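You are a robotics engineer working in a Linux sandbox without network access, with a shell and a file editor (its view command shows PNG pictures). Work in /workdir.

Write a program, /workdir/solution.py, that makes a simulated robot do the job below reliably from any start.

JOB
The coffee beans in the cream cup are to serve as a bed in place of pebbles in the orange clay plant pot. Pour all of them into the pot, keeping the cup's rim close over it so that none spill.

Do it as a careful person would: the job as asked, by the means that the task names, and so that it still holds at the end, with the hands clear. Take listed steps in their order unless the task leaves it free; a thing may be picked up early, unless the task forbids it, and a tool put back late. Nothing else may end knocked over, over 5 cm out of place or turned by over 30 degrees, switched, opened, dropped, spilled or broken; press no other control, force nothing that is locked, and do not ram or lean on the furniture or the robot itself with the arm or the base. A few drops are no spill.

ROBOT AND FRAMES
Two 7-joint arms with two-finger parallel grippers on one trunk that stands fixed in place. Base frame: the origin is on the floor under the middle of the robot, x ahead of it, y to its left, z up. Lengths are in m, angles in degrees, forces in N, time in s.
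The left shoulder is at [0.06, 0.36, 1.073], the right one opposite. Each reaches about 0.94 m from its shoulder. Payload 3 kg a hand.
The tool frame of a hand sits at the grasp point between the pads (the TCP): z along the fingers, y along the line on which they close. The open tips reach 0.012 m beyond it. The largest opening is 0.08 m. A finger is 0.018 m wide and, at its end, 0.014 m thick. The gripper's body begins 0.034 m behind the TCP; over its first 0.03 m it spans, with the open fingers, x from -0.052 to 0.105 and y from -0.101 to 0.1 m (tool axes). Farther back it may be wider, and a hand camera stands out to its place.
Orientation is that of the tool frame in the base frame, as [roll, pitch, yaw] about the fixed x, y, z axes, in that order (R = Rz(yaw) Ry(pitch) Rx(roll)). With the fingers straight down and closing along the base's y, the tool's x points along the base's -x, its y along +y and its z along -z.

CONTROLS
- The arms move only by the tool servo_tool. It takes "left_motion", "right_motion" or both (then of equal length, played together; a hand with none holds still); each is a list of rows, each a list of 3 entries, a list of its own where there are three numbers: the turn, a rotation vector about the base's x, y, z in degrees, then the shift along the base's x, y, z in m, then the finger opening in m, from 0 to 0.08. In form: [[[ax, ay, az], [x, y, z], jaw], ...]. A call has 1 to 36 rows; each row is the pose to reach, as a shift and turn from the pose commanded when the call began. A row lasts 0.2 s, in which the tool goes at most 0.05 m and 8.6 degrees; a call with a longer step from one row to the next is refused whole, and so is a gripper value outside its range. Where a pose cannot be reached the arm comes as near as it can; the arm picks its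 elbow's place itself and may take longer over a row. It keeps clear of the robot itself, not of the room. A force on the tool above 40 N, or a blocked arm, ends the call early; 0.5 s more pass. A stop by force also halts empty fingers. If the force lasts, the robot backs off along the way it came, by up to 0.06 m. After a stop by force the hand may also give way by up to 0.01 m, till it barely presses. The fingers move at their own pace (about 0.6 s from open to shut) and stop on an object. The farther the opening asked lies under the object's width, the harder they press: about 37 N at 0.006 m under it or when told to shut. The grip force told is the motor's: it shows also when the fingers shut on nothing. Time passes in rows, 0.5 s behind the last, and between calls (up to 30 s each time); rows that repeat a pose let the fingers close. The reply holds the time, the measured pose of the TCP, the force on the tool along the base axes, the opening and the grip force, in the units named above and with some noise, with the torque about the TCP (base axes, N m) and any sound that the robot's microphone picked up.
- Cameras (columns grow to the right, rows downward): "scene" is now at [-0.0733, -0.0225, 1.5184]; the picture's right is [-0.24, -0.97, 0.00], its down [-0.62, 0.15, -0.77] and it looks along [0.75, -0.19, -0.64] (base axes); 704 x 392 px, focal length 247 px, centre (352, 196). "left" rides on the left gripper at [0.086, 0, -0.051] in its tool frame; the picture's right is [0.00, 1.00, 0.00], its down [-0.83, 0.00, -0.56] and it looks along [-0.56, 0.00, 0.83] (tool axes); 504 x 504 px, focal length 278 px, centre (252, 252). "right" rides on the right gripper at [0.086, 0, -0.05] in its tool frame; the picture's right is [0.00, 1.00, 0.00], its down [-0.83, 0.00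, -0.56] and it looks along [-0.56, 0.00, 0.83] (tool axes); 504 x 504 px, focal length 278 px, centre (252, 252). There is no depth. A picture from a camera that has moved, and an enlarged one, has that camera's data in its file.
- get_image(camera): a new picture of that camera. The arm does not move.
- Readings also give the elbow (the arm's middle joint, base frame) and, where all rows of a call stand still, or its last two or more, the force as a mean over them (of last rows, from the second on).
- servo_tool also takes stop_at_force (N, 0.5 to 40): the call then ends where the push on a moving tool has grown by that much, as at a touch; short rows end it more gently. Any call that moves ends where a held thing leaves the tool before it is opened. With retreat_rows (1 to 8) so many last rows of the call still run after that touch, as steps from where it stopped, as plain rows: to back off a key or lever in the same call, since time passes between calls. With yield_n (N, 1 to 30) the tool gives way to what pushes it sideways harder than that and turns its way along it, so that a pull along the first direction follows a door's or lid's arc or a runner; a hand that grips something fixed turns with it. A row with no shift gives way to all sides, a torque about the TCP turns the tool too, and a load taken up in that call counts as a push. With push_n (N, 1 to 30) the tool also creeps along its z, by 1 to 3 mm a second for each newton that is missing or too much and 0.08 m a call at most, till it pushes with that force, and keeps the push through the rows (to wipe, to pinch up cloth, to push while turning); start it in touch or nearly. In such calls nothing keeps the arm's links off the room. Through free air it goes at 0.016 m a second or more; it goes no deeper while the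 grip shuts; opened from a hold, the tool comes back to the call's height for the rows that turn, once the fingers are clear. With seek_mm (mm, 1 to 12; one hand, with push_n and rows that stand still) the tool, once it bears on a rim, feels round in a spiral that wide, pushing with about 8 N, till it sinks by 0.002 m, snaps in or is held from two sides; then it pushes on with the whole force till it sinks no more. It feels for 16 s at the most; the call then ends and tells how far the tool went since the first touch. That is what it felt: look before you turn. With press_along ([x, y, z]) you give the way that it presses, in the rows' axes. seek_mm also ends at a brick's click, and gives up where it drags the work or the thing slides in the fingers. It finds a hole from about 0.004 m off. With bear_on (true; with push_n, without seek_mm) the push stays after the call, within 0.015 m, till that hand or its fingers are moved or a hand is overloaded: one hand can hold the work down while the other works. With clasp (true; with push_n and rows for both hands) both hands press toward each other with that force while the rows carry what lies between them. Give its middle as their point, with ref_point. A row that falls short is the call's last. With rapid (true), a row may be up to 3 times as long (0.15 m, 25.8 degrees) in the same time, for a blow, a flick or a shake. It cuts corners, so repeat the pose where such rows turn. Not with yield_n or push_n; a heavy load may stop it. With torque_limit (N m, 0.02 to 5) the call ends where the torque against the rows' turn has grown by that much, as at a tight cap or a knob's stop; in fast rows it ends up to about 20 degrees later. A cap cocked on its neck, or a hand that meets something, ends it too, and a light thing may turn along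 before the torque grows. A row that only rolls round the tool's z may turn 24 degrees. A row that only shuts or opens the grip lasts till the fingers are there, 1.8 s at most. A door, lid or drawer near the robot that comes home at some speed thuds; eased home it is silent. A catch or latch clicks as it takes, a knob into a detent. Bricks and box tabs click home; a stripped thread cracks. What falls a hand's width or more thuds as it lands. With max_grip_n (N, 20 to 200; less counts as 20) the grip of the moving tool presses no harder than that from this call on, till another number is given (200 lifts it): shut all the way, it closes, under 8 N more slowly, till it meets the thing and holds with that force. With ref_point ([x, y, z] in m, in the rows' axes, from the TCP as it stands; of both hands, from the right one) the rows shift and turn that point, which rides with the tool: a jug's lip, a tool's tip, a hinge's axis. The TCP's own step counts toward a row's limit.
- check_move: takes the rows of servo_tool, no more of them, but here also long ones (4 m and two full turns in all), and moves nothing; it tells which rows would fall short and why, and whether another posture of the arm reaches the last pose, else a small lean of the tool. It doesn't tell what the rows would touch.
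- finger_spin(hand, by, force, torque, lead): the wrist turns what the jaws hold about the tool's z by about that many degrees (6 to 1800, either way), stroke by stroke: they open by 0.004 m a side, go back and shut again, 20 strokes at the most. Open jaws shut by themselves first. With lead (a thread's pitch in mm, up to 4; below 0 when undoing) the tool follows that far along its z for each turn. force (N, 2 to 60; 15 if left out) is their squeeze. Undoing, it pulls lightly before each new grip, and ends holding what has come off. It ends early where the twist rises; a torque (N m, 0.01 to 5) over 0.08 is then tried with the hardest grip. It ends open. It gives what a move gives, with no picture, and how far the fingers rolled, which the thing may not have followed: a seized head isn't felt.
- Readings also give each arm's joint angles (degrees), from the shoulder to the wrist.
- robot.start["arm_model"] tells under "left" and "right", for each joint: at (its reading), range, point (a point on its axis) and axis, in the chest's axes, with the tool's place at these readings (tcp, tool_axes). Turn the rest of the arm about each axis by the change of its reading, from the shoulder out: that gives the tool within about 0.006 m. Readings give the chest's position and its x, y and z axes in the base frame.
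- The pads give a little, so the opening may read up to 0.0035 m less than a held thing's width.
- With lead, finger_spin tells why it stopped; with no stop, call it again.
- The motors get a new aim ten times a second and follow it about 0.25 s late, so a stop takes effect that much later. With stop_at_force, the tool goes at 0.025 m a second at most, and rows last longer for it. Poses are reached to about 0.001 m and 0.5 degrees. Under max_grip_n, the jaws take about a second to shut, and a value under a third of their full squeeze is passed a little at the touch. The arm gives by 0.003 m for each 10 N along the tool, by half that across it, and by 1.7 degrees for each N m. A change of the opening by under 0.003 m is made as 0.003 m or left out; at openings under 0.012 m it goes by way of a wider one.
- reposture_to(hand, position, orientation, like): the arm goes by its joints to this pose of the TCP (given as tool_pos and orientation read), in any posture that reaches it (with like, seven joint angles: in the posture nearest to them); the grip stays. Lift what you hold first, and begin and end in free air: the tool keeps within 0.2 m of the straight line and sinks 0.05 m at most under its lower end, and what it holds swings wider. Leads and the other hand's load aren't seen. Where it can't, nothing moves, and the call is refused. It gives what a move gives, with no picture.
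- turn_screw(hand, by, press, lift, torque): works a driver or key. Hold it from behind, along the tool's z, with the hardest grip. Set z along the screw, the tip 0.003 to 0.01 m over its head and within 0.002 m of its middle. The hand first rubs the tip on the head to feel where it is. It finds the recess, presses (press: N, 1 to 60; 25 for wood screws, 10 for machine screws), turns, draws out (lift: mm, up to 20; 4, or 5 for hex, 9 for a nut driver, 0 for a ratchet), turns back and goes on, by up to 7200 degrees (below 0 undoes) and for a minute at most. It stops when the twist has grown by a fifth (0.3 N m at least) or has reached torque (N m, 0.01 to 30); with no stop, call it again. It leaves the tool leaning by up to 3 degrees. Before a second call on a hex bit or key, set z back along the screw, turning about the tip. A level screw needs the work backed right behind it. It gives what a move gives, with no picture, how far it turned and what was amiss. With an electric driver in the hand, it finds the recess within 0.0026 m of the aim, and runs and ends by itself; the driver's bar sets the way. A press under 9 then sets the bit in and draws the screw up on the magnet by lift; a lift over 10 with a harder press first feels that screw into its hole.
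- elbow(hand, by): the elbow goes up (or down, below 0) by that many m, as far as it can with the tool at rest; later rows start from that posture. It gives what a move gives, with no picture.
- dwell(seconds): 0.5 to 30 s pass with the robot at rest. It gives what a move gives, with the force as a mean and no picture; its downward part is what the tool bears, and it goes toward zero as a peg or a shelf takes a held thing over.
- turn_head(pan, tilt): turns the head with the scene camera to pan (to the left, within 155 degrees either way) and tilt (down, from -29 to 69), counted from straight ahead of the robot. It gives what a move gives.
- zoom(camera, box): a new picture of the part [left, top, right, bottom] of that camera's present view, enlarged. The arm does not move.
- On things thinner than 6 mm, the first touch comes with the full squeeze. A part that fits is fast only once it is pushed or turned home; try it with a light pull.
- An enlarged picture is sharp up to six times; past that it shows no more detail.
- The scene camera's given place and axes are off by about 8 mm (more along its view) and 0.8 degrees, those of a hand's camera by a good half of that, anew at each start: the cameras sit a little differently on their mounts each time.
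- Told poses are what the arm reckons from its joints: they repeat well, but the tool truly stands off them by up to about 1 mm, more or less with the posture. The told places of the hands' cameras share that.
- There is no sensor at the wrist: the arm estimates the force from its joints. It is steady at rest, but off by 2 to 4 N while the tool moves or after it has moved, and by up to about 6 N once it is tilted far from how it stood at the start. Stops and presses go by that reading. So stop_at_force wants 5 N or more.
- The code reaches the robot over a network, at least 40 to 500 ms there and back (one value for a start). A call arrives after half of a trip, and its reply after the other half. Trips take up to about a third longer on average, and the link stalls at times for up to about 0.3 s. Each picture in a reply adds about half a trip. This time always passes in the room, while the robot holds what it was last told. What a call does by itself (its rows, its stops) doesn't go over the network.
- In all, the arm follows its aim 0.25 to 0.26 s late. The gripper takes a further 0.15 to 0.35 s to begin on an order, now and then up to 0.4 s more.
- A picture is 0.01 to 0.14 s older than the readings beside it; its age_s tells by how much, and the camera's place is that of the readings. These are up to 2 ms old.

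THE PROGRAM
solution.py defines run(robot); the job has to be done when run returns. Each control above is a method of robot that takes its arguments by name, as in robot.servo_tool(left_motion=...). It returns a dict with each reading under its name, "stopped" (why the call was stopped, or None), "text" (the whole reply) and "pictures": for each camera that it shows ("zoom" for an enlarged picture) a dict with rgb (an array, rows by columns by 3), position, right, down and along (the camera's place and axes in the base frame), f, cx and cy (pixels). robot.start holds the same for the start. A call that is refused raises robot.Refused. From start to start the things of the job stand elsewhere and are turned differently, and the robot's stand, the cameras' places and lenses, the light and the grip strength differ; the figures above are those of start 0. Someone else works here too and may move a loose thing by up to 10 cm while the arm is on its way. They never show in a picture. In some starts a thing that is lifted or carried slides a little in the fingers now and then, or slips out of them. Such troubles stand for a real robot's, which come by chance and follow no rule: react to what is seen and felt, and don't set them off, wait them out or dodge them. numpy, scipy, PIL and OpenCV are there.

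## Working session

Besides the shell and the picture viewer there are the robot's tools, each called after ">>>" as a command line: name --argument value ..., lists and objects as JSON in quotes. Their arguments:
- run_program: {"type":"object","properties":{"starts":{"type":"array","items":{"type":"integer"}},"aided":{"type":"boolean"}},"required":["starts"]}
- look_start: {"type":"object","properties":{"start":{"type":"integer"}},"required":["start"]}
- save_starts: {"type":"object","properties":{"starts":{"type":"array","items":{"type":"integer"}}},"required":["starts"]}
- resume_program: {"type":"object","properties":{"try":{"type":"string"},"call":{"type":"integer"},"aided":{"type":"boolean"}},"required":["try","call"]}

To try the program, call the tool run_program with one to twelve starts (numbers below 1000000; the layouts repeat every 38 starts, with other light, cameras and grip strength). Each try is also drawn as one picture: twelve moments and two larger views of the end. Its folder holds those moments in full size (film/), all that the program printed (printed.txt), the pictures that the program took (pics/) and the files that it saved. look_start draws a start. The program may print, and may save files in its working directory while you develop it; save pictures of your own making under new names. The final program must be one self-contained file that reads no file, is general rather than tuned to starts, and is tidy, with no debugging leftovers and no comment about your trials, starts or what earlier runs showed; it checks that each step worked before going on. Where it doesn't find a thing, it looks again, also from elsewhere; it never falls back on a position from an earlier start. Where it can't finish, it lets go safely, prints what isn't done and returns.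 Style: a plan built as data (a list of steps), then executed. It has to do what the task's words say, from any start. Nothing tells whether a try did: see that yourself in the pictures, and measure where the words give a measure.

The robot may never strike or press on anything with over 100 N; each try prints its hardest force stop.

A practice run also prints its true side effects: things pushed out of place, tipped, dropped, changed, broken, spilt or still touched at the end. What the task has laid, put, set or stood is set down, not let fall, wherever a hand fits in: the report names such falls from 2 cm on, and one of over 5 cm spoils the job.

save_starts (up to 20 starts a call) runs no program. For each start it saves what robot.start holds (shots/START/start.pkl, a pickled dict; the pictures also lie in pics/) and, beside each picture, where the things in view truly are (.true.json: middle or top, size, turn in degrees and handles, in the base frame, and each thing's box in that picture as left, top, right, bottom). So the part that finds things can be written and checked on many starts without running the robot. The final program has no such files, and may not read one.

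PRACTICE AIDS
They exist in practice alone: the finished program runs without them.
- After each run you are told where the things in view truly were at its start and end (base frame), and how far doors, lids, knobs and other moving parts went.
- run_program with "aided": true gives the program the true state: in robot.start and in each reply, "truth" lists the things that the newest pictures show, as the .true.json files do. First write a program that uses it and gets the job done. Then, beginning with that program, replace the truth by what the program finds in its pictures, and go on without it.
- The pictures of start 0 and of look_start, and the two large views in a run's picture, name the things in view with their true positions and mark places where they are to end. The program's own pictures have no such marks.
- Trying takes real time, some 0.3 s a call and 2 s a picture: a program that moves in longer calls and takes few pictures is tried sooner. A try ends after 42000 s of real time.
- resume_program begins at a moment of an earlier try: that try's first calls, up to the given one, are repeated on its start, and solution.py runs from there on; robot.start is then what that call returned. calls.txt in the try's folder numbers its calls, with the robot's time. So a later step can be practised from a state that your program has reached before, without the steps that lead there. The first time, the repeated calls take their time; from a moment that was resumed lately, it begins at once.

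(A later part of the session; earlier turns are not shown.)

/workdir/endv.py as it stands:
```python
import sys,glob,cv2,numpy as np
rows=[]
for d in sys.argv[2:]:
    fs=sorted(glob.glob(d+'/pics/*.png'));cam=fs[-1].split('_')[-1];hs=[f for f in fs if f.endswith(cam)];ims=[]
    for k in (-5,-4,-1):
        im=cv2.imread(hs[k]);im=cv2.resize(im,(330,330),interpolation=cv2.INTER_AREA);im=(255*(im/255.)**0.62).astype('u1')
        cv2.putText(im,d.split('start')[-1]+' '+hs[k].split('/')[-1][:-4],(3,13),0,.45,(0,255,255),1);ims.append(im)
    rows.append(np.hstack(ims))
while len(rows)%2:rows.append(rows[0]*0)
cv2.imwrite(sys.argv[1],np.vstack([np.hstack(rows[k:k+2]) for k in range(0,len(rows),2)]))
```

View /workdir/v/c.png

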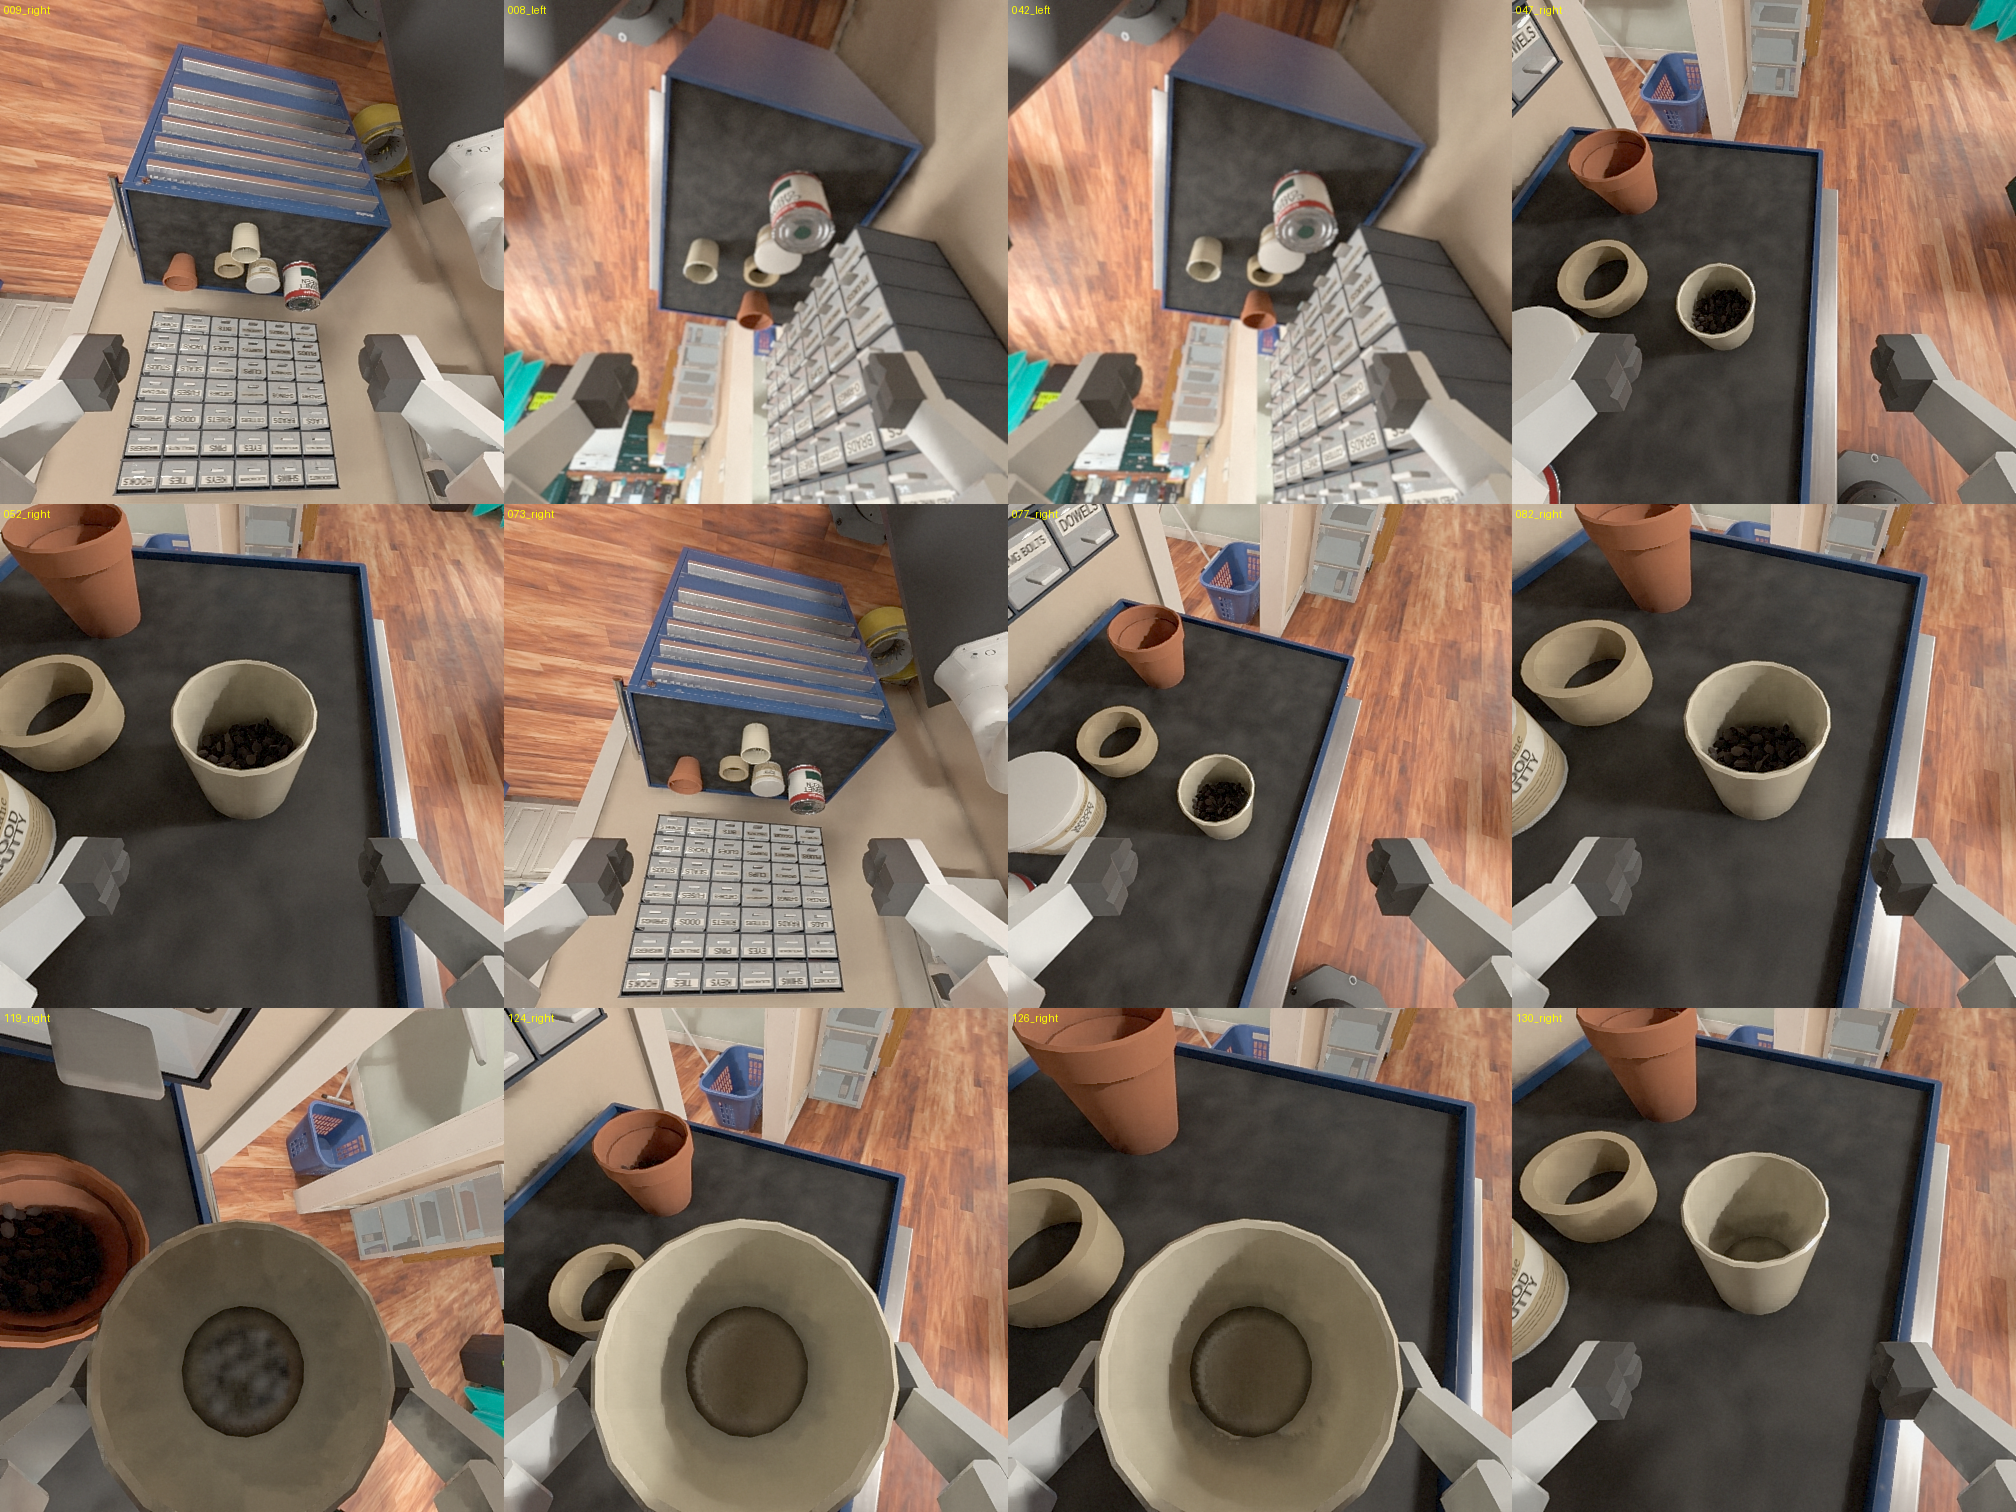

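View /workdir/runs/014_start217/film.png

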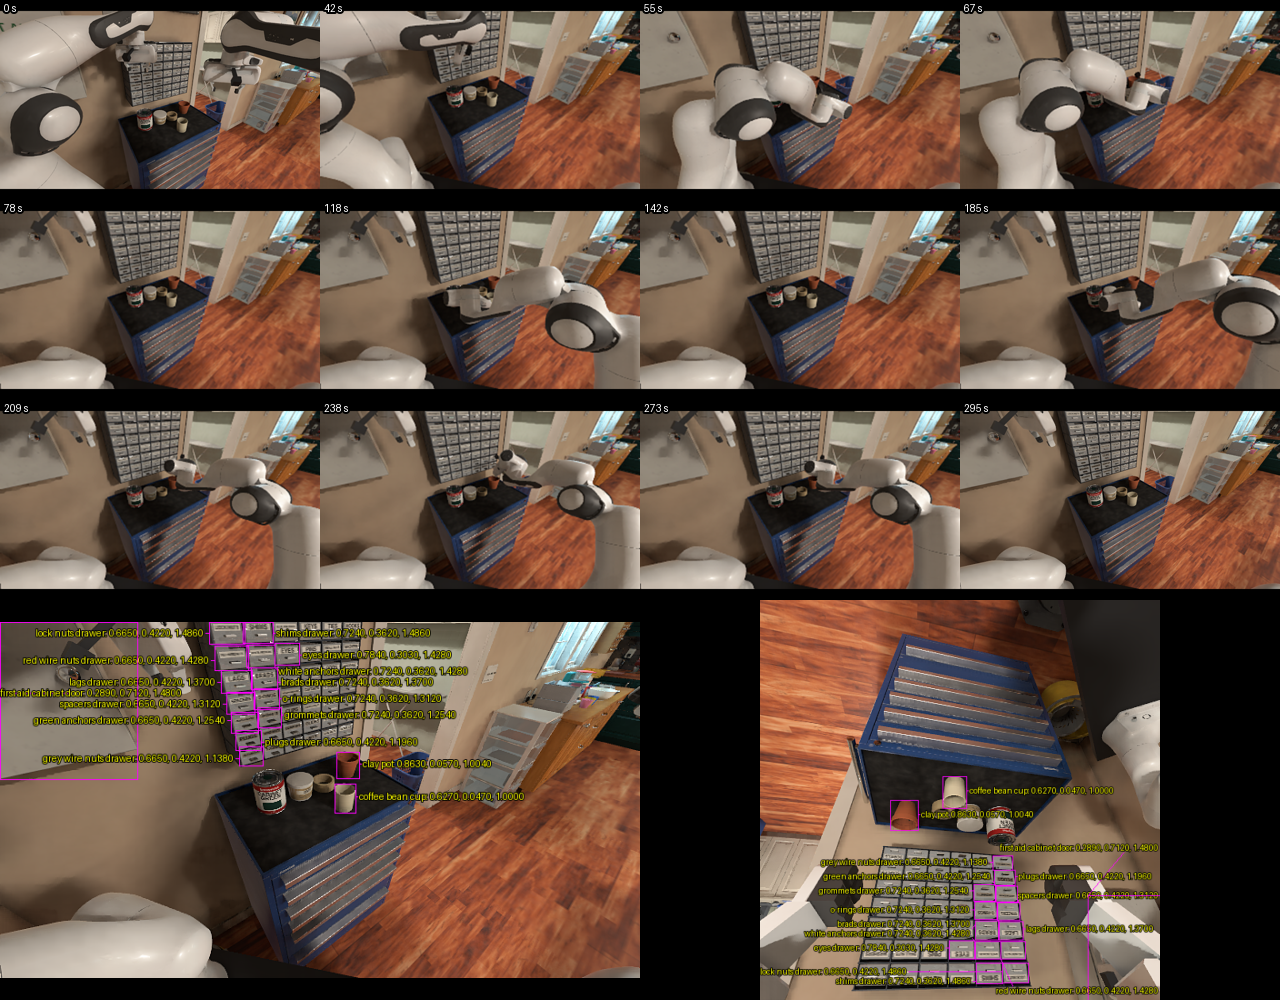

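>>> run_program --starts '[224,225,226,227,229,232,235,236,237]'

```text
start 224: the program ran to its end; ended at 96 s after 50 calls; force stops 0; side effects: none; picture: runs/015_start224/film.png
truly, at the start (base frame, m): coffee bean cup middle [0.765, -0.047, 1.0], turned -173.0 degrees; clay pot middle [0.452, 0.165, 1.004], turned -66.0 degrees; spacers drawer middle [0.665, 0.422, 1.312], slid to 0.0 (shut 0.0, open 0.11); green anchors drawer middle [0.665, 0.422, 1.254], slid to 0.0 (shut 0.0, open 0.11); o-rings drawer middle [0.724, 0.362, 1.312], slid to 0.0 (shut 0.0, open 0.11); plugs drawer middle [0.665, 0.422, 1.196], slid to 0.0 (shut 0.0, open 0.11); grommets drawer middle [0.724, 0.362, 1.254], slid to -0.0 (shut 0.0, open 0.11); shims drawer middle [0.724, 0.362, 1.486], slid to 0.0 (shut 0.0, open 0.11); cabinet green can middle [0.528, 0.299, 1.022], turned -64.0 degrees; wing nuts drawer middle [0.724, 0.362, 1.196], slid to 0.0 (shut 0.0, open 0.11); cotters drawer middle [0.784, 0.303, 1.37], slid to 0.0 (shut 0.0, open 0.11); grey wire nuts drawer middle [0.665, 0.422, 1.138], slid to -0.0 (shut 0.0, open 0.11); yellow wire nuts drawer middle [0.784, 0.303, 1.312], slid to 0.0 (shut 0.0, open 0.11); eyes drawer middle [0.784, 0.303, 1.428], slid to 0.0 (shut 0.0, open 0.11); clips drawer middle [0.784, 0.303, 1.254], slid to 0.0 (shut 0.0, open 0.11); blue anchors drawer middle [0.784, 0.303, 1.486], slid to 0.0 (shut 0.0, open 0.11)
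truly, at the end (base frame, m): coffee bean cup middle [0.765, -0.047, 1.0], turned -173.0 degrees; clay pot middle [0.452, 0.165, 1.004], turned -66.0 degrees; red wire nuts drawer middle [0.665, 0.422, 1.428], slid to 0.0 (shut 0.0, open 0.11); lock nuts drawer middle [0.665, 0.422, 1.486], slid to 0.0 (shut 0.0, open 0.11); lags drawer middle [0.665, 0.422, 1.37], slid to 0.0 (shut 0.0, open 0.11); spacers drawer middle [0.665, 0.422, 1.312], slid to 0.0 (shut 0.0, open 0.11); first aid cabinet door middle [0.289, 0.712, 1.48], turned to 0.0 degrees (shut 0.0, open 105.0); green anchors drawer middle [0.665, 0.422, 1.254], slid to 0.0 (shut 0.0, open 0.11); white anchors drawer middle [0.724, 0.362, 1.428], slid to 0.0 (shut 0.0, open 0.11); shims drawer middle [0.724, 0.362, 1.486], slid to 0.0 (shut 0.0, open 0.11); brads drawer middle [0.724, 0.362, 1.37], slid to 0.0 (shut 0.0, open 0.11); o-rings drawer middle [0.724, 0.362, 1.312], slid to 0.0 (shut 0.0, open 0.11); plugs drawer middle [0.665, 0.422, 1.196], slid to 0.0 (shut 0.0, open 0.11); grommets drawer middle [0.724, 0.362, 1.254], slid to -0.0 (shut 0.0, open 0.11); grey wire nuts drawer middle [0.665, 0.422, 1.138], slid to -0.0 (shut 0.0, open 0.11); eyes drawer middle [0.784, 0.303, 1.428], slid to 0.0 (shut 0.0, open 0.11)
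truly, parts that move: spacers drawer slides from 0 (shut) to 110 (open) mm: 0 at the start, 0 to 0 on the way, 0 at the end; green anchors drawer slides from 0 (shut) to 110 (open) mm: 0 at the start, 0 to 0 on the way, 0 at the end; o-rings drawer slides from 0 (shut) to 110 (open) mm: 0 at the start, 0 to 0 on the way, 0 at the end; plugs drawer slides from 0 (shut) to 110 (open) mm: 0 at the start, 0 to 0 on the way, 0 at the end; grommets drawer slides from 0 (shut) to 110 (open) mm: -0 at the start, -0 to -0 on the way, -0 at the end; shims drawer slides from 0 (shut) to 110 (open) mm: 0 at the start, 0 to 0 on the way, 0 at the end; wing nuts drawer slides from 0 (shut) to 110 (open) mm: 0 at the start, 0 to 0 on the way, 0 at the end; cotters drawer slides from 0 (shut) to 110 (open) mm: 0 at the start, 0 to 0 on the way, 0 at the end
Done: the cup is emptied into the pot and stands in its place.

start 225: the program ran to its end; ended at 94 s after 52 calls; force stops 0; side effects: none; picture: runs/015_start225/film.png
truly, at the start (base frame, m): coffee bean cup middle [0.832, -0.109, 1.0], turned 56.0 degrees; clay pot middle [0.657, 0.052, 1.004], turned 45.0 degrees; lags drawer middle [0.7, 0.457, 1.37], slid to 0.0 (shut 0.0, open 0.11); spacers drawer middle [0.7, 0.457, 1.312], slid to 0.0 (shut 0.0, open 0.11); red wire nuts drawer middle [0.7, 0.457, 1.428], slid to 0.0 (shut 0.0, open 0.11); green anchors drawer middle [0.7, 0.457, 1.254], slid to 0.0 (shut 0.0, open 0.11); o-rings drawer middle [0.76, 0.398, 1.312], slid to 0.0 (shut 0.0, open 0.11); cabinet green can middle [0.567, 0.338, 1.022], turned -64.0 degrees; grommets drawer middle [0.76, 0.398, 1.254], slid to -0.0 (shut 0.0, open 0.11); plugs drawer middle [0.7, 0.457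, 1.196], slid to 0.0 (shut 0.0, open 0.11); yellow wire nuts drawer middle [0.819, 0.338, 1.312], slid to 0.0 (shut 0.0, open 0.11); wall anchor middle [0.721, 0.481, 1.247], turned -42.0 degrees; wing nuts drawer middle [0.76, 0.398, 1.196], slid to 0.0 (shut 0.0, open 0.11); clips drawer middle [0.819, 0.338, 1.254], slid to 0.0 (shut 0.0, open 0.11); wire nut middle [0.695, 0.455, 1.139], turned -49.0 degrees; grey wire nuts drawer middle [0.7, 0.457, 1.138], slid to -0.0 (shut 0.0, open 0.11)
truly, at the end (base frame, m): coffee bean cup middle [0.831, -0.11, 1.0], turned 56.0 degrees; clay pot middle [0.657, 0.052, 1.004], turned 45.0 degrees; red wire nuts drawer middle [0.7, 0.457, 1.428], slid to 0.0 (shut 0.0, open 0.11); lock nuts drawer middle [0.7, 0.457, 1.486], slid to 0.0 (shut 0.0, open 0.11); lags drawer middle [0.7, 0.457, 1.37], slid to 0.0 (shut 0.0, open 0.11); first aid cabinet door middle [0.324, 0.748, 1.48], turned to 0.0 degrees (shut 0.0, open 105.0); spacers drawer middle [0.7, 0.457, 1.312], slid to 0.0 (shut 0.0, open 0.11); green anchors drawer middle [0.7, 0.457, 1.254], slid to 0.0 (shut 0.0, open 0.11); white anchors drawer middle [0.76, 0.398, 1.428], slid to 0.0 (shut 0.0, open 0.11); shims drawer middle [0.76, 0.398, 1.486], slid to 0.0 (shut 0.0, open 0.11); brads drawer middle [0.76, 0.398, 1.37], slid to 0.0 (shut 0.0, open 0.11); o-rings drawer middle [0.76, 0.398, 1.312], slid to 0.0 (shut 0.0, open 0.11); plugs drawer middle [0.7, 0.457, 1.196], slid to 0.0 (shut 0.0, open 0.11)
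truly, parts that move: lags drawer slides from 0 (shut) to 110 (open) mm: 0 at the start, 0 to 0 on the way, 0 at the end; spacers drawer slides from 0 (shut) to 110 (open) mm: 0 at the start, 0 to 0 on the way, 0 at the end; red wire nuts drawer slides from 0 (shut) to 110 (open) mm: 0 at the start, 0 to 0 on the way, 0 at the end; green anchors drawer slides from 0 (shut) to 110 (open) mm: 0 at the start, 0 to 0 on the way, 0 at the end; o-rings drawer slides from 0 (shut) to 110 (open) mm: 0 at the start, 0 to 0 on the way, 0 at the end; grommets drawer slides from 0 (shut) to 110 (open) mm: -0 at the start, -0 to -0 on the way, -0 at the end; plugs drawer slides from 0 (shut) to 110 (open) mm: 0 at the start, 0 to 0 on the way, 0 at the end; yellow wire nuts drawer slides from 0 (shut) to 110 (open) mm: 0 at the start, 0 to 0 on the way, 0 at the end
Done: the cup is emptied into the pot and stands in its place.

start 226: the program ran to its end; ended at 157 s after 82 calls; force stops 0; side effects: none; picture: runs/015_start226/film.png
truly, at the start (base frame, m): coffee bean cup middle [0.754, -0.144, 1.0], turned 169.0 degrees; clay pot middle [0.471, 0.072, 1.004], turned -34.0 degrees; brads drawer middle [0.689, 0.327, 1.37], slid to 0.0 (shut 0.0, open 0.11); lags drawer middle [0.63, 0.386, 1.37], slid to 0.0 (shut 0.0, open 0.11); red wire nuts drawer middle [0.63, 0.386, 1.428], slid to 0.0 (shut 0.0, open 0.11); o-rings drawer middle [0.689, 0.327, 1.312], slid to 0.0 (shut 0.0, open 0.11); spacers drawer middle [0.63, 0.386, 1.312], slid to 0.0 (shut 0.0, open 0.11); cotters drawer middle [0.748, 0.268, 1.37], slid to 0.0 (shut 0.0, open 0.11); wall anchor middle [0.626, 0.382, 1.247], turned -46.0 degrees; grommets drawer middle [0.689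, 0.327, 1.254], slid to -0.0 (shut 0.0, open 0.11); green anchors drawer middle [0.63, 0.386, 1.254], slid to 0.0 (shut 0.0, open 0.11); yellow wire nuts drawer middle [0.748, 0.268, 1.312], slid to 0.0 (shut 0.0, open 0.11); wood plug middle [0.613, 0.377, 1.189], turned -43.0 degrees; clips drawer middle [0.748, 0.268, 1.254], slid to 0.0 (shut 0.0, open 0.11); wing nuts drawer middle [0.689, 0.327, 1.196], slid to 0.0 (shut 0.0, open 0.11); plugs drawer middle [0.63, 0.386, 1.196], slid to 0.0 (shut 0.0, open 0.11)
truly, at the end (base frame, m): coffee bean cup middle [0.752, -0.142, 1.0], turned 172.0 degrees; clay pot middle [0.471, 0.072, 1.004], turned -34.0 degrees; red wire nuts drawer middle [0.63, 0.386, 1.428], slid to 0.0 (shut 0.0, open 0.11); lock nuts drawer middle [0.63, 0.386, 1.486], slid to 0.0 (shut 0.0, open 0.11); lags drawer middle [0.63, 0.386, 1.37], slid to 0.0 (shut 0.0, open 0.11); spacers drawer middle [0.63, 0.386, 1.312], slid to 0.0 (shut 0.0, open 0.11); green anchors drawer middle [0.63, 0.386, 1.254], slid to 0.0 (shut 0.0, open 0.11); white anchors drawer middle [0.689, 0.327, 1.428], slid to 0.0 (shut 0.0, open 0.11); shims drawer middle [0.689, 0.327, 1.486], slid to 0.0 (shut 0.0, open 0.11); brads drawer middle [0.689, 0.327, 1.37], slid to 0.0 (shut 0.0, open 0.11); o-rings drawer middle [0.689, 0.327, 1.312], slid to 0.0 (shut 0.0, open 0.11); first aid cabinet door middle [0.254, 0.677, 1.48], turned to 0.0 degrees (shut 0.0, open 105.0); plugs drawer middle [0.63, 0.386, 1.196], slid to 0.0 (shut 0.0, open 0.11); grommets drawer middle [0.689, 0.327, 1.254], slid to -0.0 (shut 0.0, open 0.11); eyes drawer middle [0.748, 0.268, 1.428], slid to 0.0 (shut 0.0, open 0.11); blue anchors drawer middle [0.748, 0.268, 1.486], slid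 to 0.0 (shut 0.0, open 0.11)
truly, parts that move: brads drawer slides from 0 (shut) to 110 (open) mm: 0 at the start, 0 to 0 on the way, 0 at the end; lags drawer slides from 0 (shut) to 110 (open) mm: 0 at the start, 0 to 0 on the way, 0 at the end; red wire nuts drawer slides from 0 (shut) to 110 (open) mm: 0 at the start, 0 to 0 on the way, 0 at the end; o-rings drawer slides from 0 (shut) to 110 (open) mm: 0 at the start, 0 to 0 on the way, 0 at the end; spacers drawer slides from 0 (shut) to 110 (open) mm: 0 at the start, 0 to 0 on the way, 0 at the end; cotters drawer slides from 0 (shut) to 110 (open) mm: 0 at the start, 0 to 0 on the way, 0 at the end; grommets drawer slides from 0 (shut) to 110 (open) mm: -0 at the start, -0 to -0 on the way, -0 at the end; green anchors drawer slides from 0 (shut) to 110 (open) mm: 0 at the start, 0 to 0 on the way, 0 at the end
Could not lift the cup: the cup has slid in the fingers.
Done: the cup is emptied into the pot and stands in its place.

start 227: the program ran to its end; ended at 123 s after 53 calls; force stops 0; side effects: none; picture: runs/015_start227/film.png
truly, at the start (base frame, m): coffee bean cup middle [0.766, -0.12, 1.0], turned 65.0 degrees; clay pot middle [0.564, 0.132, 1.004], turned 42.0 degrees; lags drawer middle [0.665, 0.422, 1.37], slid to 0.0 (shut 0.0, open 0.11); o-rings drawer middle [0.724, 0.362, 1.312], slid to 0.0 (shut 0.0, open 0.11); spacers drawer middle [0.665, 0.422, 1.312], slid to 0.0 (shut 0.0, open 0.11); red wire nuts drawer middle [0.665, 0.422, 1.428], slid to 0.0 (shut 0.0, open 0.11); grommets drawer middle [0.724, 0.362, 1.254], slid to -0.0 (shut 0.0, open 0.11); green anchors drawer middle [0.665, 0.422, 1.254], slid to 0.0 (shut 0.0, open 0.11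); yellow wire nuts drawer middle [0.784, 0.303, 1.312], slid to 0.0 (shut 0.0, open 0.11); clips drawer middle [0.784, 0.303, 1.254], slid to 0.0 (shut 0.0, open 0.11); wing nuts drawer middle [0.724, 0.362, 1.196], slid to 0.0 (shut 0.0, open 0.11); plugs drawer middle [0.665, 0.422, 1.196], slid to 0.0 (shut 0.0, open 0.11); wall anchor middle [0.686, 0.445, 1.247], turned -42.0 degrees; door bumper middle [0.782, 0.297, 1.189], turned -47.0 degrees; bumpers drawer middle [0.784, 0.303, 1.196], slid to -0.0 (shut 0.0, open 0.11); catches drawer middle [0.843, 0.244, 1.312], slid to 0.0 (shut 0.0, open 0.11)
truly, at the end (base frame, m): coffee bean cup middle [0.765, -0.119, 1.0], turned 65.0 degrees; clay pot middle [0.564, 0.132, 1.004], turned 43.0 degrees; red wire nuts drawer middle [0.665, 0.422, 1.428], slid to 0.0 (shut 0.0, open 0.11); lock nuts drawer middle [0.665, 0.422, 1.486], slid to 0.0 (shut 0.0, open 0.11); lags drawer middle [0.665, 0.422, 1.37], slid to 0.0 (shut 0.0, open 0.11); spacers drawer middle [0.665, 0.422, 1.312], slid to 0.0 (shut 0.0, open 0.11); first aid cabinet door middle [0.289, 0.712, 1.48], turned to 0.0 degrees (shut 0.0, open 105.0); green anchors drawer middle [0.665, 0.422, 1.254], slid to 0.0 (shut 0.0, open 0.11); white anchors drawer middle [0.724, 0.362, 1.428], slid to 0.0 (shut 0.0, open 0.11); shims drawer middle [0.724, 0.362, 1.486], slid to 0.0 (shut 0.0, open 0.11); brads drawer middle [0.724, 0.362, 1.37], slid to 0.0 (shut 0.0, open 0.11); o-rings drawer middle [0.724, 0.362, 1.312], slid to 0.0 (shut 0.0, open 0.11); plugs drawer middle [0.665, 0.422, 1.196], slid to 0.0 (shut 0.0, open 0.11); grommets drawer middle [0.724, 0.362, 1.254], slid to -0.0 (shut 0.0, open 0.11); grey wire nuts drawer middle [0.665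, 0.422, 1.138], slid to -0.0 (shut 0.0, open 0.11); eyes drawer middle [0.784, 0.303, 1.428], slid to 0.0 (shut 0.0, open 0.11)
truly, parts that move: lags drawer slides from 0 (shut) to 110 (open) mm: 0 at the start, 0 to 0 on the way, 0 at the end; o-rings drawer slides from 0 (shut) to 110 (open) mm: 0 at the start, 0 to 0 on the way, 0 at the end; spacers drawer slides from 0 (shut) to 110 (open) mm: 0 at the start, 0 to 0 on the way, 0 at the end; red wire nuts drawer slides from 0 (shut) to 110 (open) mm: 0 at the start, 0 to 0 on the way, 0 at the end; grommets drawer slides from 0 (shut) to 110 (open) mm: -0 at the start, -0 to -0 on the way, -0 at the end; green anchors drawer slides from 0 (shut) to 110 (open) mm: 0 at the start, 0 to 0 on the way, 0 at the end; yellow wire nuts drawer slides from 0 (shut) to 110 (open) mm: 0 at the start, 0 to 0 on the way, 0 at the end; clips drawer slides from 0 (shut) to 110 (open) mm: 0 at the start, 0 to 0 on the way, 0 at the end
Done: the cup is emptied into the pot and stands in its place.

start 229: the program ran to its end; ended at 112 s after 52 calls; force stops 0; side effects: none; picture: runs/015_start229/film.png
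truly, at the start (base frame, m): coffee bean cup middle [0.757, -0.112, 1.0], turned -47.0 degrees; clay pot middle [0.645, -0.02, 1.004], turned 105.0 degrees; lags drawer middle [0.665, 0.422, 1.37], slid to 0.0 (shut 0.0, open 0.11); red wire nuts drawer middle [0.665, 0.422, 1.428], slid to 0.0 (shut 0.0, open 0.11); brads drawer middle [0.724, 0.362, 1.37], slid to 0.0 (shut 0.0, open 0.11); spacers drawer middle [0.665, 0.422, 1.312], slid to 0.0 (shut 0.0, open 0.11); lock nuts drawer middle [0.665, 0.422, 1.486], slid to 0.0 (shut 0.0, open 0.11); o-rings drawer middle [0.724, 0.362, 1.312], slid to 0.0 (shut 0.0, open 0.11); green anchors drawer middle [0.665, 0.422, 1.254], slid to 0.0 (shut 0.0, open 0.11); cotters drawer middle [0.784, 0.303, 1.37], slid to 0.0 (shut 0.0, open 0.11); grommets drawer middle [0.724, 0.362, 1.254], slid to -0.0 (shut 0.0, open 0.11); yellow wire nuts drawer middle [0.784, 0.303, 1.312], slid to 0.0 (shut 0.0, open 0.11); plugs drawer middle [0.665, 0.422, 1.196], slid to 0.0 (shut 0.0, open 0.11); clips drawer middle [0.784, 0.303, 1.254], slid to 0.0 (shut 0.0, open 0.11); wall anchor middle [0.686, 0.445, 1.247], turned -42.0 degrees; wing nuts drawer middle [0.724, 0.362, 1.196], slid to 0.0 (shut 0.0, open 0.11)
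truly, at the end (base frame, m): coffee bean cup middle [0.757, -0.113, 1.0], turned -46.0 degrees; clay pot middle [0.645, -0.02, 1.004], turned 105.0 degrees; red wire nuts drawer middle [0.665, 0.422, 1.428], slid to 0.0 (shut 0.0, open 0.11); lock nuts drawer middle [0.665, 0.422, 1.486], slid to 0.0 (shut 0.0, open 0.11); lags drawer middle [0.665, 0.422, 1.37], slid to 0.0 (shut 0.0, open 0.11); spacers drawer middle [0.665, 0.422, 1.312], slid to 0.0 (shut 0.0, open 0.11); first aid cabinet door middle [0.289, 0.712, 1.48], turned to 0.0 degrees (shut 0.0, open 105.0); green anchors drawer middle [0.665, 0.422, 1.254], slid to 0.0 (shut 0.0, open 0.11); white anchors drawer middle [0.724, 0.362, 1.428], slid to 0.0 (shut 0.0, open 0.11); shims drawer middle [0.724, 0.362, 1.486], slid to 0.0 (shut 0.0, open 0.11); brads drawer middle [0.724, 0.362, 1.37], slid to 0.0 (shut 0.0, open 0.11); o-rings drawer middle [0.724, 0.362, 1.312], slid to 0.0 (shut 0.0, open 0.11); plugs drawer middle [0.665, 0.422, 1.196], slid to 0.0 (shut 0.0, open 0.11); grommets drawer middle [0.724, 0.362, 1.254], slid to -0.0 (shut 0.0, open 0.11); grey wire nuts drawer middle [0.665, 0.422, 1.138], slid to -0.0 (shut 0.0, open 0.11); eyes drawer middle [0.784, 0.303, 1.428], slid to 0.0 (shut 0.0, open 0.11)
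truly, parts that move: lags drawer slides from 0 (shut) to 110 (open) mm: 0 at the start, 0 to 0 on the way, 0 at the end; red wire nuts drawer slides from 0 (shut) to 110 (open) mm: 0 at the start, 0 to 0 on the way, 0 at the end; brads drawer slides from 0 (shut) to 110 (open) mm: 0 at the start, 0 to 0 on the way, 0 at the end; spacers drawer slides from 0 (shut) to 110 (open) mm: 0 at the start, 0 to 0 on the way, 0 at the end; lock nuts drawer slides from 0 (shut) to 110 (open) mm: 0 at the start, 0 to 0 on the way, 0 at the end; o-rings drawer slides from 0 (shut) to 110 (open) mm: 0 at the start, 0 to 0 on the way, 0 at the end; green anchors drawer slides from 0 (shut) to 110 (open) mm: 0 at the start, 0 to 0 on the way, 0 at the end; cotters drawer slides from 0 (shut) to 110 (open) mm: 0 at the start, 0 to 0 on the way, 0 at the end
Done: the cup is emptied into the pot and stands in its place.

start 232: the program ran to its end; ended at 91 s after 52 calls; force stops 0; side effects: none; picture: runs/015_start232/film.png
truly, at the start (base frame, m): coffee bean cup middle [0.722, -0.062, 1.0], turned -18.0 degrees; clay pot middle [0.492, 0.243, 1.004], turned 32.0 degrees; spacers drawer middle [0.594, 0.422, 1.312], slid to 0.0 (shut 0.0, open 0.11); green anchors drawer middle [0.594, 0.422, 1.254], slid to 0.0 (shut 0.0, open 0.11); o-rings drawer middle [0.654, 0.362, 1.312], slid to 0.0 (shut 0.0, open 0.11); grommets drawer middle [0.654, 0.362, 1.254], slid to -0.0 (shut 0.0, open 0.11); plugs drawer middle [0.594, 0.422, 1.196], slid to 0.0 (shut 0.0, open 0.11); wire nut middle [0.562, 0.394, 1.139], turned -53.0 degrees; wing nuts drawer middle [0.654, 0.362, 1.196], slid to 0.0 (shut 0.0, open 0.11); yellow wire nuts drawer middle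 [0.713, 0.303, 1.312], slid to 0.0 (shut 0.0, open 0.11); clips drawer middle [0.713, 0.303, 1.254], slid to 0.0 (shut 0.0, open 0.11); grey wire nuts drawer middle [0.594, 0.422, 1.138], slid to -0.0 (shut 0.0, open 0.11); toggles drawer middle [0.654, 0.362, 1.138], slid to 0.0 (shut 0.0, open 0.11); bumpers drawer middle [0.713, 0.303, 1.196], slid to -0.0 (shut 0.0, open 0.11); catches drawer middle [0.773, 0.244, 1.312], slid to 0.0 (shut 0.0, open 0.11); rivets drawer middle [0.773, 0.244, 1.37], slid to 0.0 (shut 0.0, open 0.11)
truly, at the end (base frame, m): coffee bean cup middle [0.721, -0.061, 1.0], turned -18.0 degrees; clay pot middle [0.492, 0.243, 1.004], turned 32.0 degrees; red wire nuts drawer middle [0.594, 0.422, 1.428], slid to 0.0 (shut 0.0, open 0.11); lock nuts drawer middle [0.594, 0.422, 1.486], slid to 0.0 (shut 0.0, open 0.11); lags drawer middle [0.594, 0.422, 1.37], slid to 0.0 (shut 0.0, open 0.11); spacers drawer middle [0.594, 0.422, 1.312], slid to 0.0 (shut 0.0, open 0.11); white anchors drawer middle [0.654, 0.362, 1.428], slid to 0.0 (shut 0.0, open 0.11); green anchors drawer middle [0.594, 0.422, 1.254], slid to 0.0 (shut 0.0, open 0.11); shims drawer middle [0.654, 0.362, 1.486], slid to 0.0 (shut 0.0, open 0.11); brads drawer middle [0.654, 0.362, 1.37], slid to 0.0 (shut 0.0, open 0.11); o-rings drawer middle [0.654, 0.362, 1.312], slid to 0.0 (shut 0.0, open 0.11); plugs drawer middle [0.594, 0.422, 1.196], slid to 0.0 (shut 0.0, open 0.11); grommets drawer middle [0.654, 0.362, 1.254], slid to -0.0 (shut 0.0, open 0.11); first aid cabinet door middle [0.218, 0.712, 1.48], turned to 0.0 degrees (shut 0.0, open 105.0); eyes drawer middle [0.713, 0.303, 1.428], slid to 0.0 (shut 0.0, open 0.11); blue anchors drawer middle [0.713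, 0.303, 1.486], slid to 0.0 (shut 0.0, open 0.11)
truly, parts that move: spacers drawer slides from 0 (shut) to 110 (open) mm: 0 at the start, 0 to 0 on the way, 0 at the end; green anchors drawer slides from 0 (shut) to 110 (open) mm: 0 at the start, 0 to 0 on the way, 0 at the end; o-rings drawer slides from 0 (shut) to 110 (open) mm: 0 at the start, 0 to 0 on the way, 0 at the end; grommets drawer slides from 0 (shut) to 110 (open) mm: -0 at the start, -0 to -0 on the way, -0 at the end; plugs drawer slides from 0 (shut) to 110 (open) mm: 0 at the start, 0 to 0 on the way, 0 at the end; wing nuts drawer slides from 0 (shut) to 110 (open) mm: 0 at the start, 0 to 0 on the way, 0 at the end; yellow wire nuts drawer slides from 0 (shut) to 110 (open) mm: 0 at the start, 0 to 0 on the way, 0 at the end; clips drawer slides from 0 (shut) to 110 (open) mm: 0 at the start, 0 to 0 on the way, 0 at the end
Done: the cup is emptied into the pot and stands in its place.

start 235: the program ran to its end; ended at 100 s after 52 calls; force stops 0; side effects: none; picture: runs/015_start235/film.png
truly, at the start (base frame, m): coffee bean cup middle [0.733, -0.08, 1.0], turned -88.0 degrees; clay pot middle [0.574, 0.095, 1.004], turned 31.0 degrees; lags drawer middle [0.7, 0.457, 1.37], slid to 0.0 (shut 0.0, open 0.11); spacers drawer middle [0.7, 0.457, 1.312], slid to 0.0 (shut 0.0, open 0.11); o-rings drawer middle [0.76, 0.398, 1.312], slid to 0.0 (shut 0.0, open 0.11); red wire nuts drawer middle [0.7, 0.457, 1.428], slid to 0.0 (shut 0.0, open 0.11); green anchors drawer middle [0.7, 0.457, 1.254], slid to 0.0 (shut 0.0, open 0.11); grommets drawer middle [0.76, 0.398, 1.254], slid to -0.0 (shut 0.0, open 0.11); wood plug middle [0.683, 0.448, 1.189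], turned -43.0 degrees; yellow wire nuts drawer middle [0.819, 0.338, 1.312], slid to 0.0 (shut 0.0, open 0.11); plugs drawer middle [0.7, 0.457, 1.196], slid to 0.0 (shut 0.0, open 0.11); wing nuts drawer middle [0.76, 0.398, 1.196], slid to 0.0 (shut 0.0, open 0.11); wall anchor middle [0.721, 0.481, 1.247], turned -42.0 degrees; clips drawer middle [0.819, 0.338, 1.254], slid to 0.0 (shut 0.0, open 0.11); blue anchors drawer middle [0.819, 0.338, 1.486], slid to 0.0 (shut 0.0, open 0.11); bumpers drawer middle [0.819, 0.338, 1.196], slid to -0.0 (shut 0.0, open 0.11)
truly, at the end (base frame, m): coffee bean cup middle [0.733, -0.079, 1.0], turned -88.0 degrees; clay pot middle [0.574, 0.095, 1.004], turned 31.0 degrees; red wire nuts drawer middle [0.7, 0.457, 1.428], slid to 0.0 (shut 0.0, open 0.11); lock nuts drawer middle [0.7, 0.457, 1.486], slid to 0.0 (shut 0.0, open 0.11); lags drawer middle [0.7, 0.457, 1.37], slid to 0.0 (shut 0.0, open 0.11); first aid cabinet door middle [0.324, 0.748, 1.48], turned to 0.0 degrees (shut 0.0, open 105.0); spacers drawer middle [0.7, 0.457, 1.312], slid to 0.0 (shut 0.0, open 0.11); green anchors drawer middle [0.7, 0.457, 1.254], slid to 0.0 (shut 0.0, open 0.11); white anchors drawer middle [0.76, 0.398, 1.428], slid to 0.0 (shut 0.0, open 0.11); shims drawer middle [0.76, 0.398, 1.486], slid to 0.0 (shut 0.0, open 0.11); brads drawer middle [0.76, 0.398, 1.37], slid to 0.0 (shut 0.0, open 0.11); o-rings drawer middle [0.76, 0.398, 1.312], slid to 0.0 (shut 0.0, open 0.11); plugs drawer middle [0.7, 0.457, 1.196], slid to 0.0 (shut 0.0, open 0.11)
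truly, parts that move: lags drawer slides from 0 (shut) to 110 (open) mm: 0 at the start, 0 to 0 on the way, 0 at the end; spacers drawer slides from 0 (shut) to 110 (open) mm: 0 at the start, 0 to 0 on the way, 0 at the end; o-rings drawer slides from 0 (shut) to 110 (open) mm: 0 at the start, 0 to 0 on the way, 0 at the end; red wire nuts drawer slides from 0 (shut) to 110 (open) mm: 0 at the start, 0 to 0 on the way, 0 at the end; green anchors drawer slides from 0 (shut) to 110 (open) mm: 0 at the start, 0 to 0 on the way, 0 at the end; grommets drawer slides from 0 (shut) to 110 (open) mm: -0 at the start, -0 to -0 on the way, -0 at the end; yellow wire nuts drawer slides from 0 (shut) to 110 (open) mm: 0 at the start, 0 to 0 on the way, 0 at the end; plugs drawer slides from 0 (shut) to 110 (open) mm: 0 at the start, 0 to 0 on the way, 0 at the end
Done: the cup is emptied into the pot and stands in its place.

start 236: the program ran to its end; ended at 111 s after 52 calls; force stops 0; side effects: none; picture: runs/015_start236/film.png
truly, at the start (base frame, m): coffee bean cup middle [0.773, -0.03, 1.0], turned 46.0 degrees; clay pot middle [0.504, 0.015, 1.004], turned -46.0 degrees; spacers drawer middle [0.63, 0.386, 1.312], slid to 0.0 (shut 0.0, open 0.11); green anchors drawer middle [0.63, 0.386, 1.254], slid to 0.0 (shut 0.0, open 0.11); o-rings drawer middle [0.689, 0.327, 1.312], slid to 0.0 (shut 0.0, open 0.11); grommets drawer middle [0.689, 0.327, 1.254], slid to -0.0 (shut 0.0, open 0.11); plugs drawer middle [0.63, 0.386, 1.196], slid to 0.0 (shut 0.0, open 0.11); wing nuts drawer middle [0.689, 0.327, 1.196], slid to 0.0 (shut 0.0, open 0.11); yellow wire nuts drawer middle [0.748, 0.268, 1.312], slid to 0.0 (shut 0.0, open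 0.11); cabinet green can middle [0.483, 0.254, 1.022], turned -64.0 degrees; grey wire nuts drawer middle [0.63, 0.386, 1.138], slid to -0.0 (shut 0.0, open 0.11); clips drawer middle [0.748, 0.268, 1.254], slid to 0.0 (shut 0.0, open 0.11); eyes drawer middle [0.748, 0.268, 1.428], slid to 0.0 (shut 0.0, open 0.11); toggles drawer middle [0.689, 0.327, 1.138], slid to 0.0 (shut 0.0, open 0.11); bumpers drawer middle [0.748, 0.268, 1.196], slid to -0.0 (shut 0.0, open 0.11); wood putty tub middle [0.571, 0.163, 0.997], turned -38.0 degrees
truly, at the end (base frame, m): coffee bean cup middle [0.775, -0.031, 1.0], turned 48.0 degrees; clay pot middle [0.504, 0.015, 1.004], turned -46.0 degrees; red wire nuts drawer middle [0.63, 0.386, 1.428], slid to 0.0 (shut 0.0, open 0.11); lock nuts drawer middle [0.63, 0.386, 1.486], slid to 0.0 (shut 0.0, open 0.11); lags drawer middle [0.63, 0.386, 1.37], slid to 0.0 (shut 0.0, open 0.11); spacers drawer middle [0.63, 0.386, 1.312], slid to 0.0 (shut 0.0, open 0.11); green anchors drawer middle [0.63, 0.386, 1.254], slid to 0.0 (shut 0.0, open 0.11); white anchors drawer middle [0.689, 0.327, 1.428], slid to 0.0 (shut 0.0, open 0.11); shims drawer middle [0.689, 0.327, 1.486], slid to 0.0 (shut 0.0, open 0.11); brads drawer middle [0.689, 0.327, 1.37], slid to 0.0 (shut 0.0, open 0.11); o-rings drawer middle [0.689, 0.327, 1.312], slid to 0.0 (shut 0.0, open 0.11); first aid cabinet door middle [0.254, 0.677, 1.48], turned to 0.0 degrees (shut 0.0, open 105.0); plugs drawer middle [0.63, 0.386, 1.196], slid to 0.0 (shut 0.0, open 0.11); grommets drawer middle [0.689, 0.327, 1.254], slid to -0.0 (shut 0.0, open 0.11); eyes drawer middle [0.748, 0.268, 1.428], slid to 0.0 (shut 0.0, open 0.11); blue anchors drawer middle [0.748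, 0.268, 1.486], slid to 0.0 (shut 0.0, open 0.11)
truly, parts that move: spacers drawer slides from 0 (shut) to 110 (open) mm: 0 at the start, 0 to 0 on the way, 0 at the end; green anchors drawer slides from 0 (shut) to 110 (open) mm: 0 at the start, 0 to 0 on the way, 0 at the end; o-rings drawer slides from 0 (shut) to 110 (open) mm: 0 at the start, 0 to 0 on the way, 0 at the end; grommets drawer slides from 0 (shut) to 110 (open) mm: -0 at the start, -0 to -0 on the way, -0 at the end; plugs drawer slides from 0 (shut) to 110 (open) mm: 0 at the start, 0 to 0 on the way, 0 at the end; wing nuts drawer slides from 0 (shut) to 110 (open) mm: 0 at the start, 0 to 0 on the way, 0 at the end; yellow wire nuts drawer slides from 0 (shut) to 110 (open) mm: 0 at the start, 0 to 0 on the way, 0 at the end; grey wire nuts drawer slides from 0 (shut) to 110 (open) mm: -0 at the start, -0 to -0 on the way, -0 at the end
Done: the cup is emptied into the pot and stands in its place.

start 237: the program ran to its end; ended at 91 s after 52 calls; force stops 0; side effects: none; picture: runs/015_start237/film.png
truly, at the start (base frame, m): coffee bean cup middle [0.763, -0.111, 1.0], turned -118.0 degrees; clay pot middle [0.844, -0.01, 1.004], turned 78.0 degrees; lags drawer middle [0.7, 0.457, 1.37], slid to 0.0 (shut 0.0, open 0.11); spacers drawer middle [0.7, 0.457, 1.312], slid to 0.0 (shut 0.0, open 0.11); brads drawer middle [0.76, 0.398, 1.37], slid to 0.0 (shut 0.0, open 0.11); o-rings drawer middle [0.76, 0.398, 1.312], slid to 0.0 (shut 0.0, open 0.11); green anchors drawer middle [0.7, 0.457, 1.254], slid to 0.0 (shut 0.0, open 0.11); grommets drawer middle [0.76, 0.398, 1.254], slid to -0.0 (shut 0.0, open 0.11); blue anchors drawer middle [0.819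, 0.338, 1.486], slid to 0.0 (shut 0.0, open 0.11); yellow wire nuts drawer middle [0.819, 0.338, 1.312], slid to 0.0 (shut 0.0, open 0.11); plugs drawer middle [0.7, 0.457, 1.196], slid to 0.0 (shut 0.0, open 0.11); cabinet green can middle [0.565, 0.336, 1.022], turned -64.0 degrees; wall anchor middle [0.721, 0.481, 1.247], turned -42.0 degrees; wing nuts drawer middle [0.76, 0.398, 1.196], slid to 0.0 (shut 0.0, open 0.11); clips drawer middle [0.819, 0.338, 1.254], slid to 0.0 (shut 0.0, open 0.11); grey wire nuts drawer middle [0.7, 0.457, 1.138], slid to -0.0 (shut 0.0, open 0.11)
truly, at the end (base frame, m): coffee bean cup middle [0.763, -0.111, 1.0], turned -118.0 degrees; clay pot middle [0.844, -0.01, 1.004], turned 78.0 degrees; red wire nuts drawer middle [0.7, 0.457, 1.428], slid to 0.0 (shut 0.0, open 0.11); lock nuts drawer middle [0.7, 0.457, 1.486], slid to 0.0 (shut 0.0, open 0.11); lags drawer middle [0.7, 0.457, 1.37], slid to 0.0 (shut 0.0, open 0.11); first aid cabinet door middle [0.324, 0.748, 1.48], turned to 0.0 degrees (shut 0.0, open 105.0); spacers drawer middle [0.7, 0.457, 1.312], slid to 0.0 (shut 0.0, open 0.11); green anchors drawer middle [0.7, 0.457, 1.254], slid to 0.0 (shut 0.0, open 0.11); white anchors drawer middle [0.76, 0.398, 1.428], slid to 0.0 (shut 0.0, open 0.11); shims drawer middle [0.76, 0.398, 1.486], slid to 0.0 (shut 0.0, open 0.11); brads drawer middle [0.76, 0.398, 1.37], slid to 0.0 (shut 0.0, open 0.11); o-rings drawer middle [0.76, 0.398, 1.312], slid to 0.0 (shut 0.0, open 0.11); plugs drawer middle [0.7, 0.457, 1.196], slid to 0.0 (shut 0.0, open 0.11)
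truly, parts that move: lags drawer slides from 0 (shut) to 110 (open) mm: 0 at the start, 0 to 0 on the way, 0 at the end; spacers drawer slides from 0 (shut) to 110 (open) mm: 0 at the start, 0 to 0 on the way, 0 at the end; brads drawer slides from 0 (shut) to 110 (open) mm: 0 at the start, 0 to 0 on the way, 0 at the end; o-rings drawer slides from 0 (shut) to 110 (open) mm: 0 at the start, 0 to 0 on the way, 0 at the end; green anchors drawer slides from 0 (shut) to 110 (open) mm: 0 at the start, 0 to 0 on the way, 0 at the end; grommets drawer slides from 0 (shut) to 110 (open) mm: -0 at the start, -0 to -0 on the way, -0 at the end; blue anchors drawer slides from 0 (shut) to 110 (open) mm: 0 at the start, 0 to 0 on the way, 0 at the end; yellow wire nuts drawer slides from 0 (shut) to 110 (open) mm: 0 at the start, 0 to 0 on the way, 0 at the end
Done: the cup is emptied into the pot and stands in its place.
```

```bash
cd /workdir && python endv.py v/a.png runs/015_start22[4-9]; python endv.py v/b.png runs/015_start23*; md5sum solution.py
```

```text
218e94d12a8e44ed3c0d7eef0f1a0371  solution.py
```

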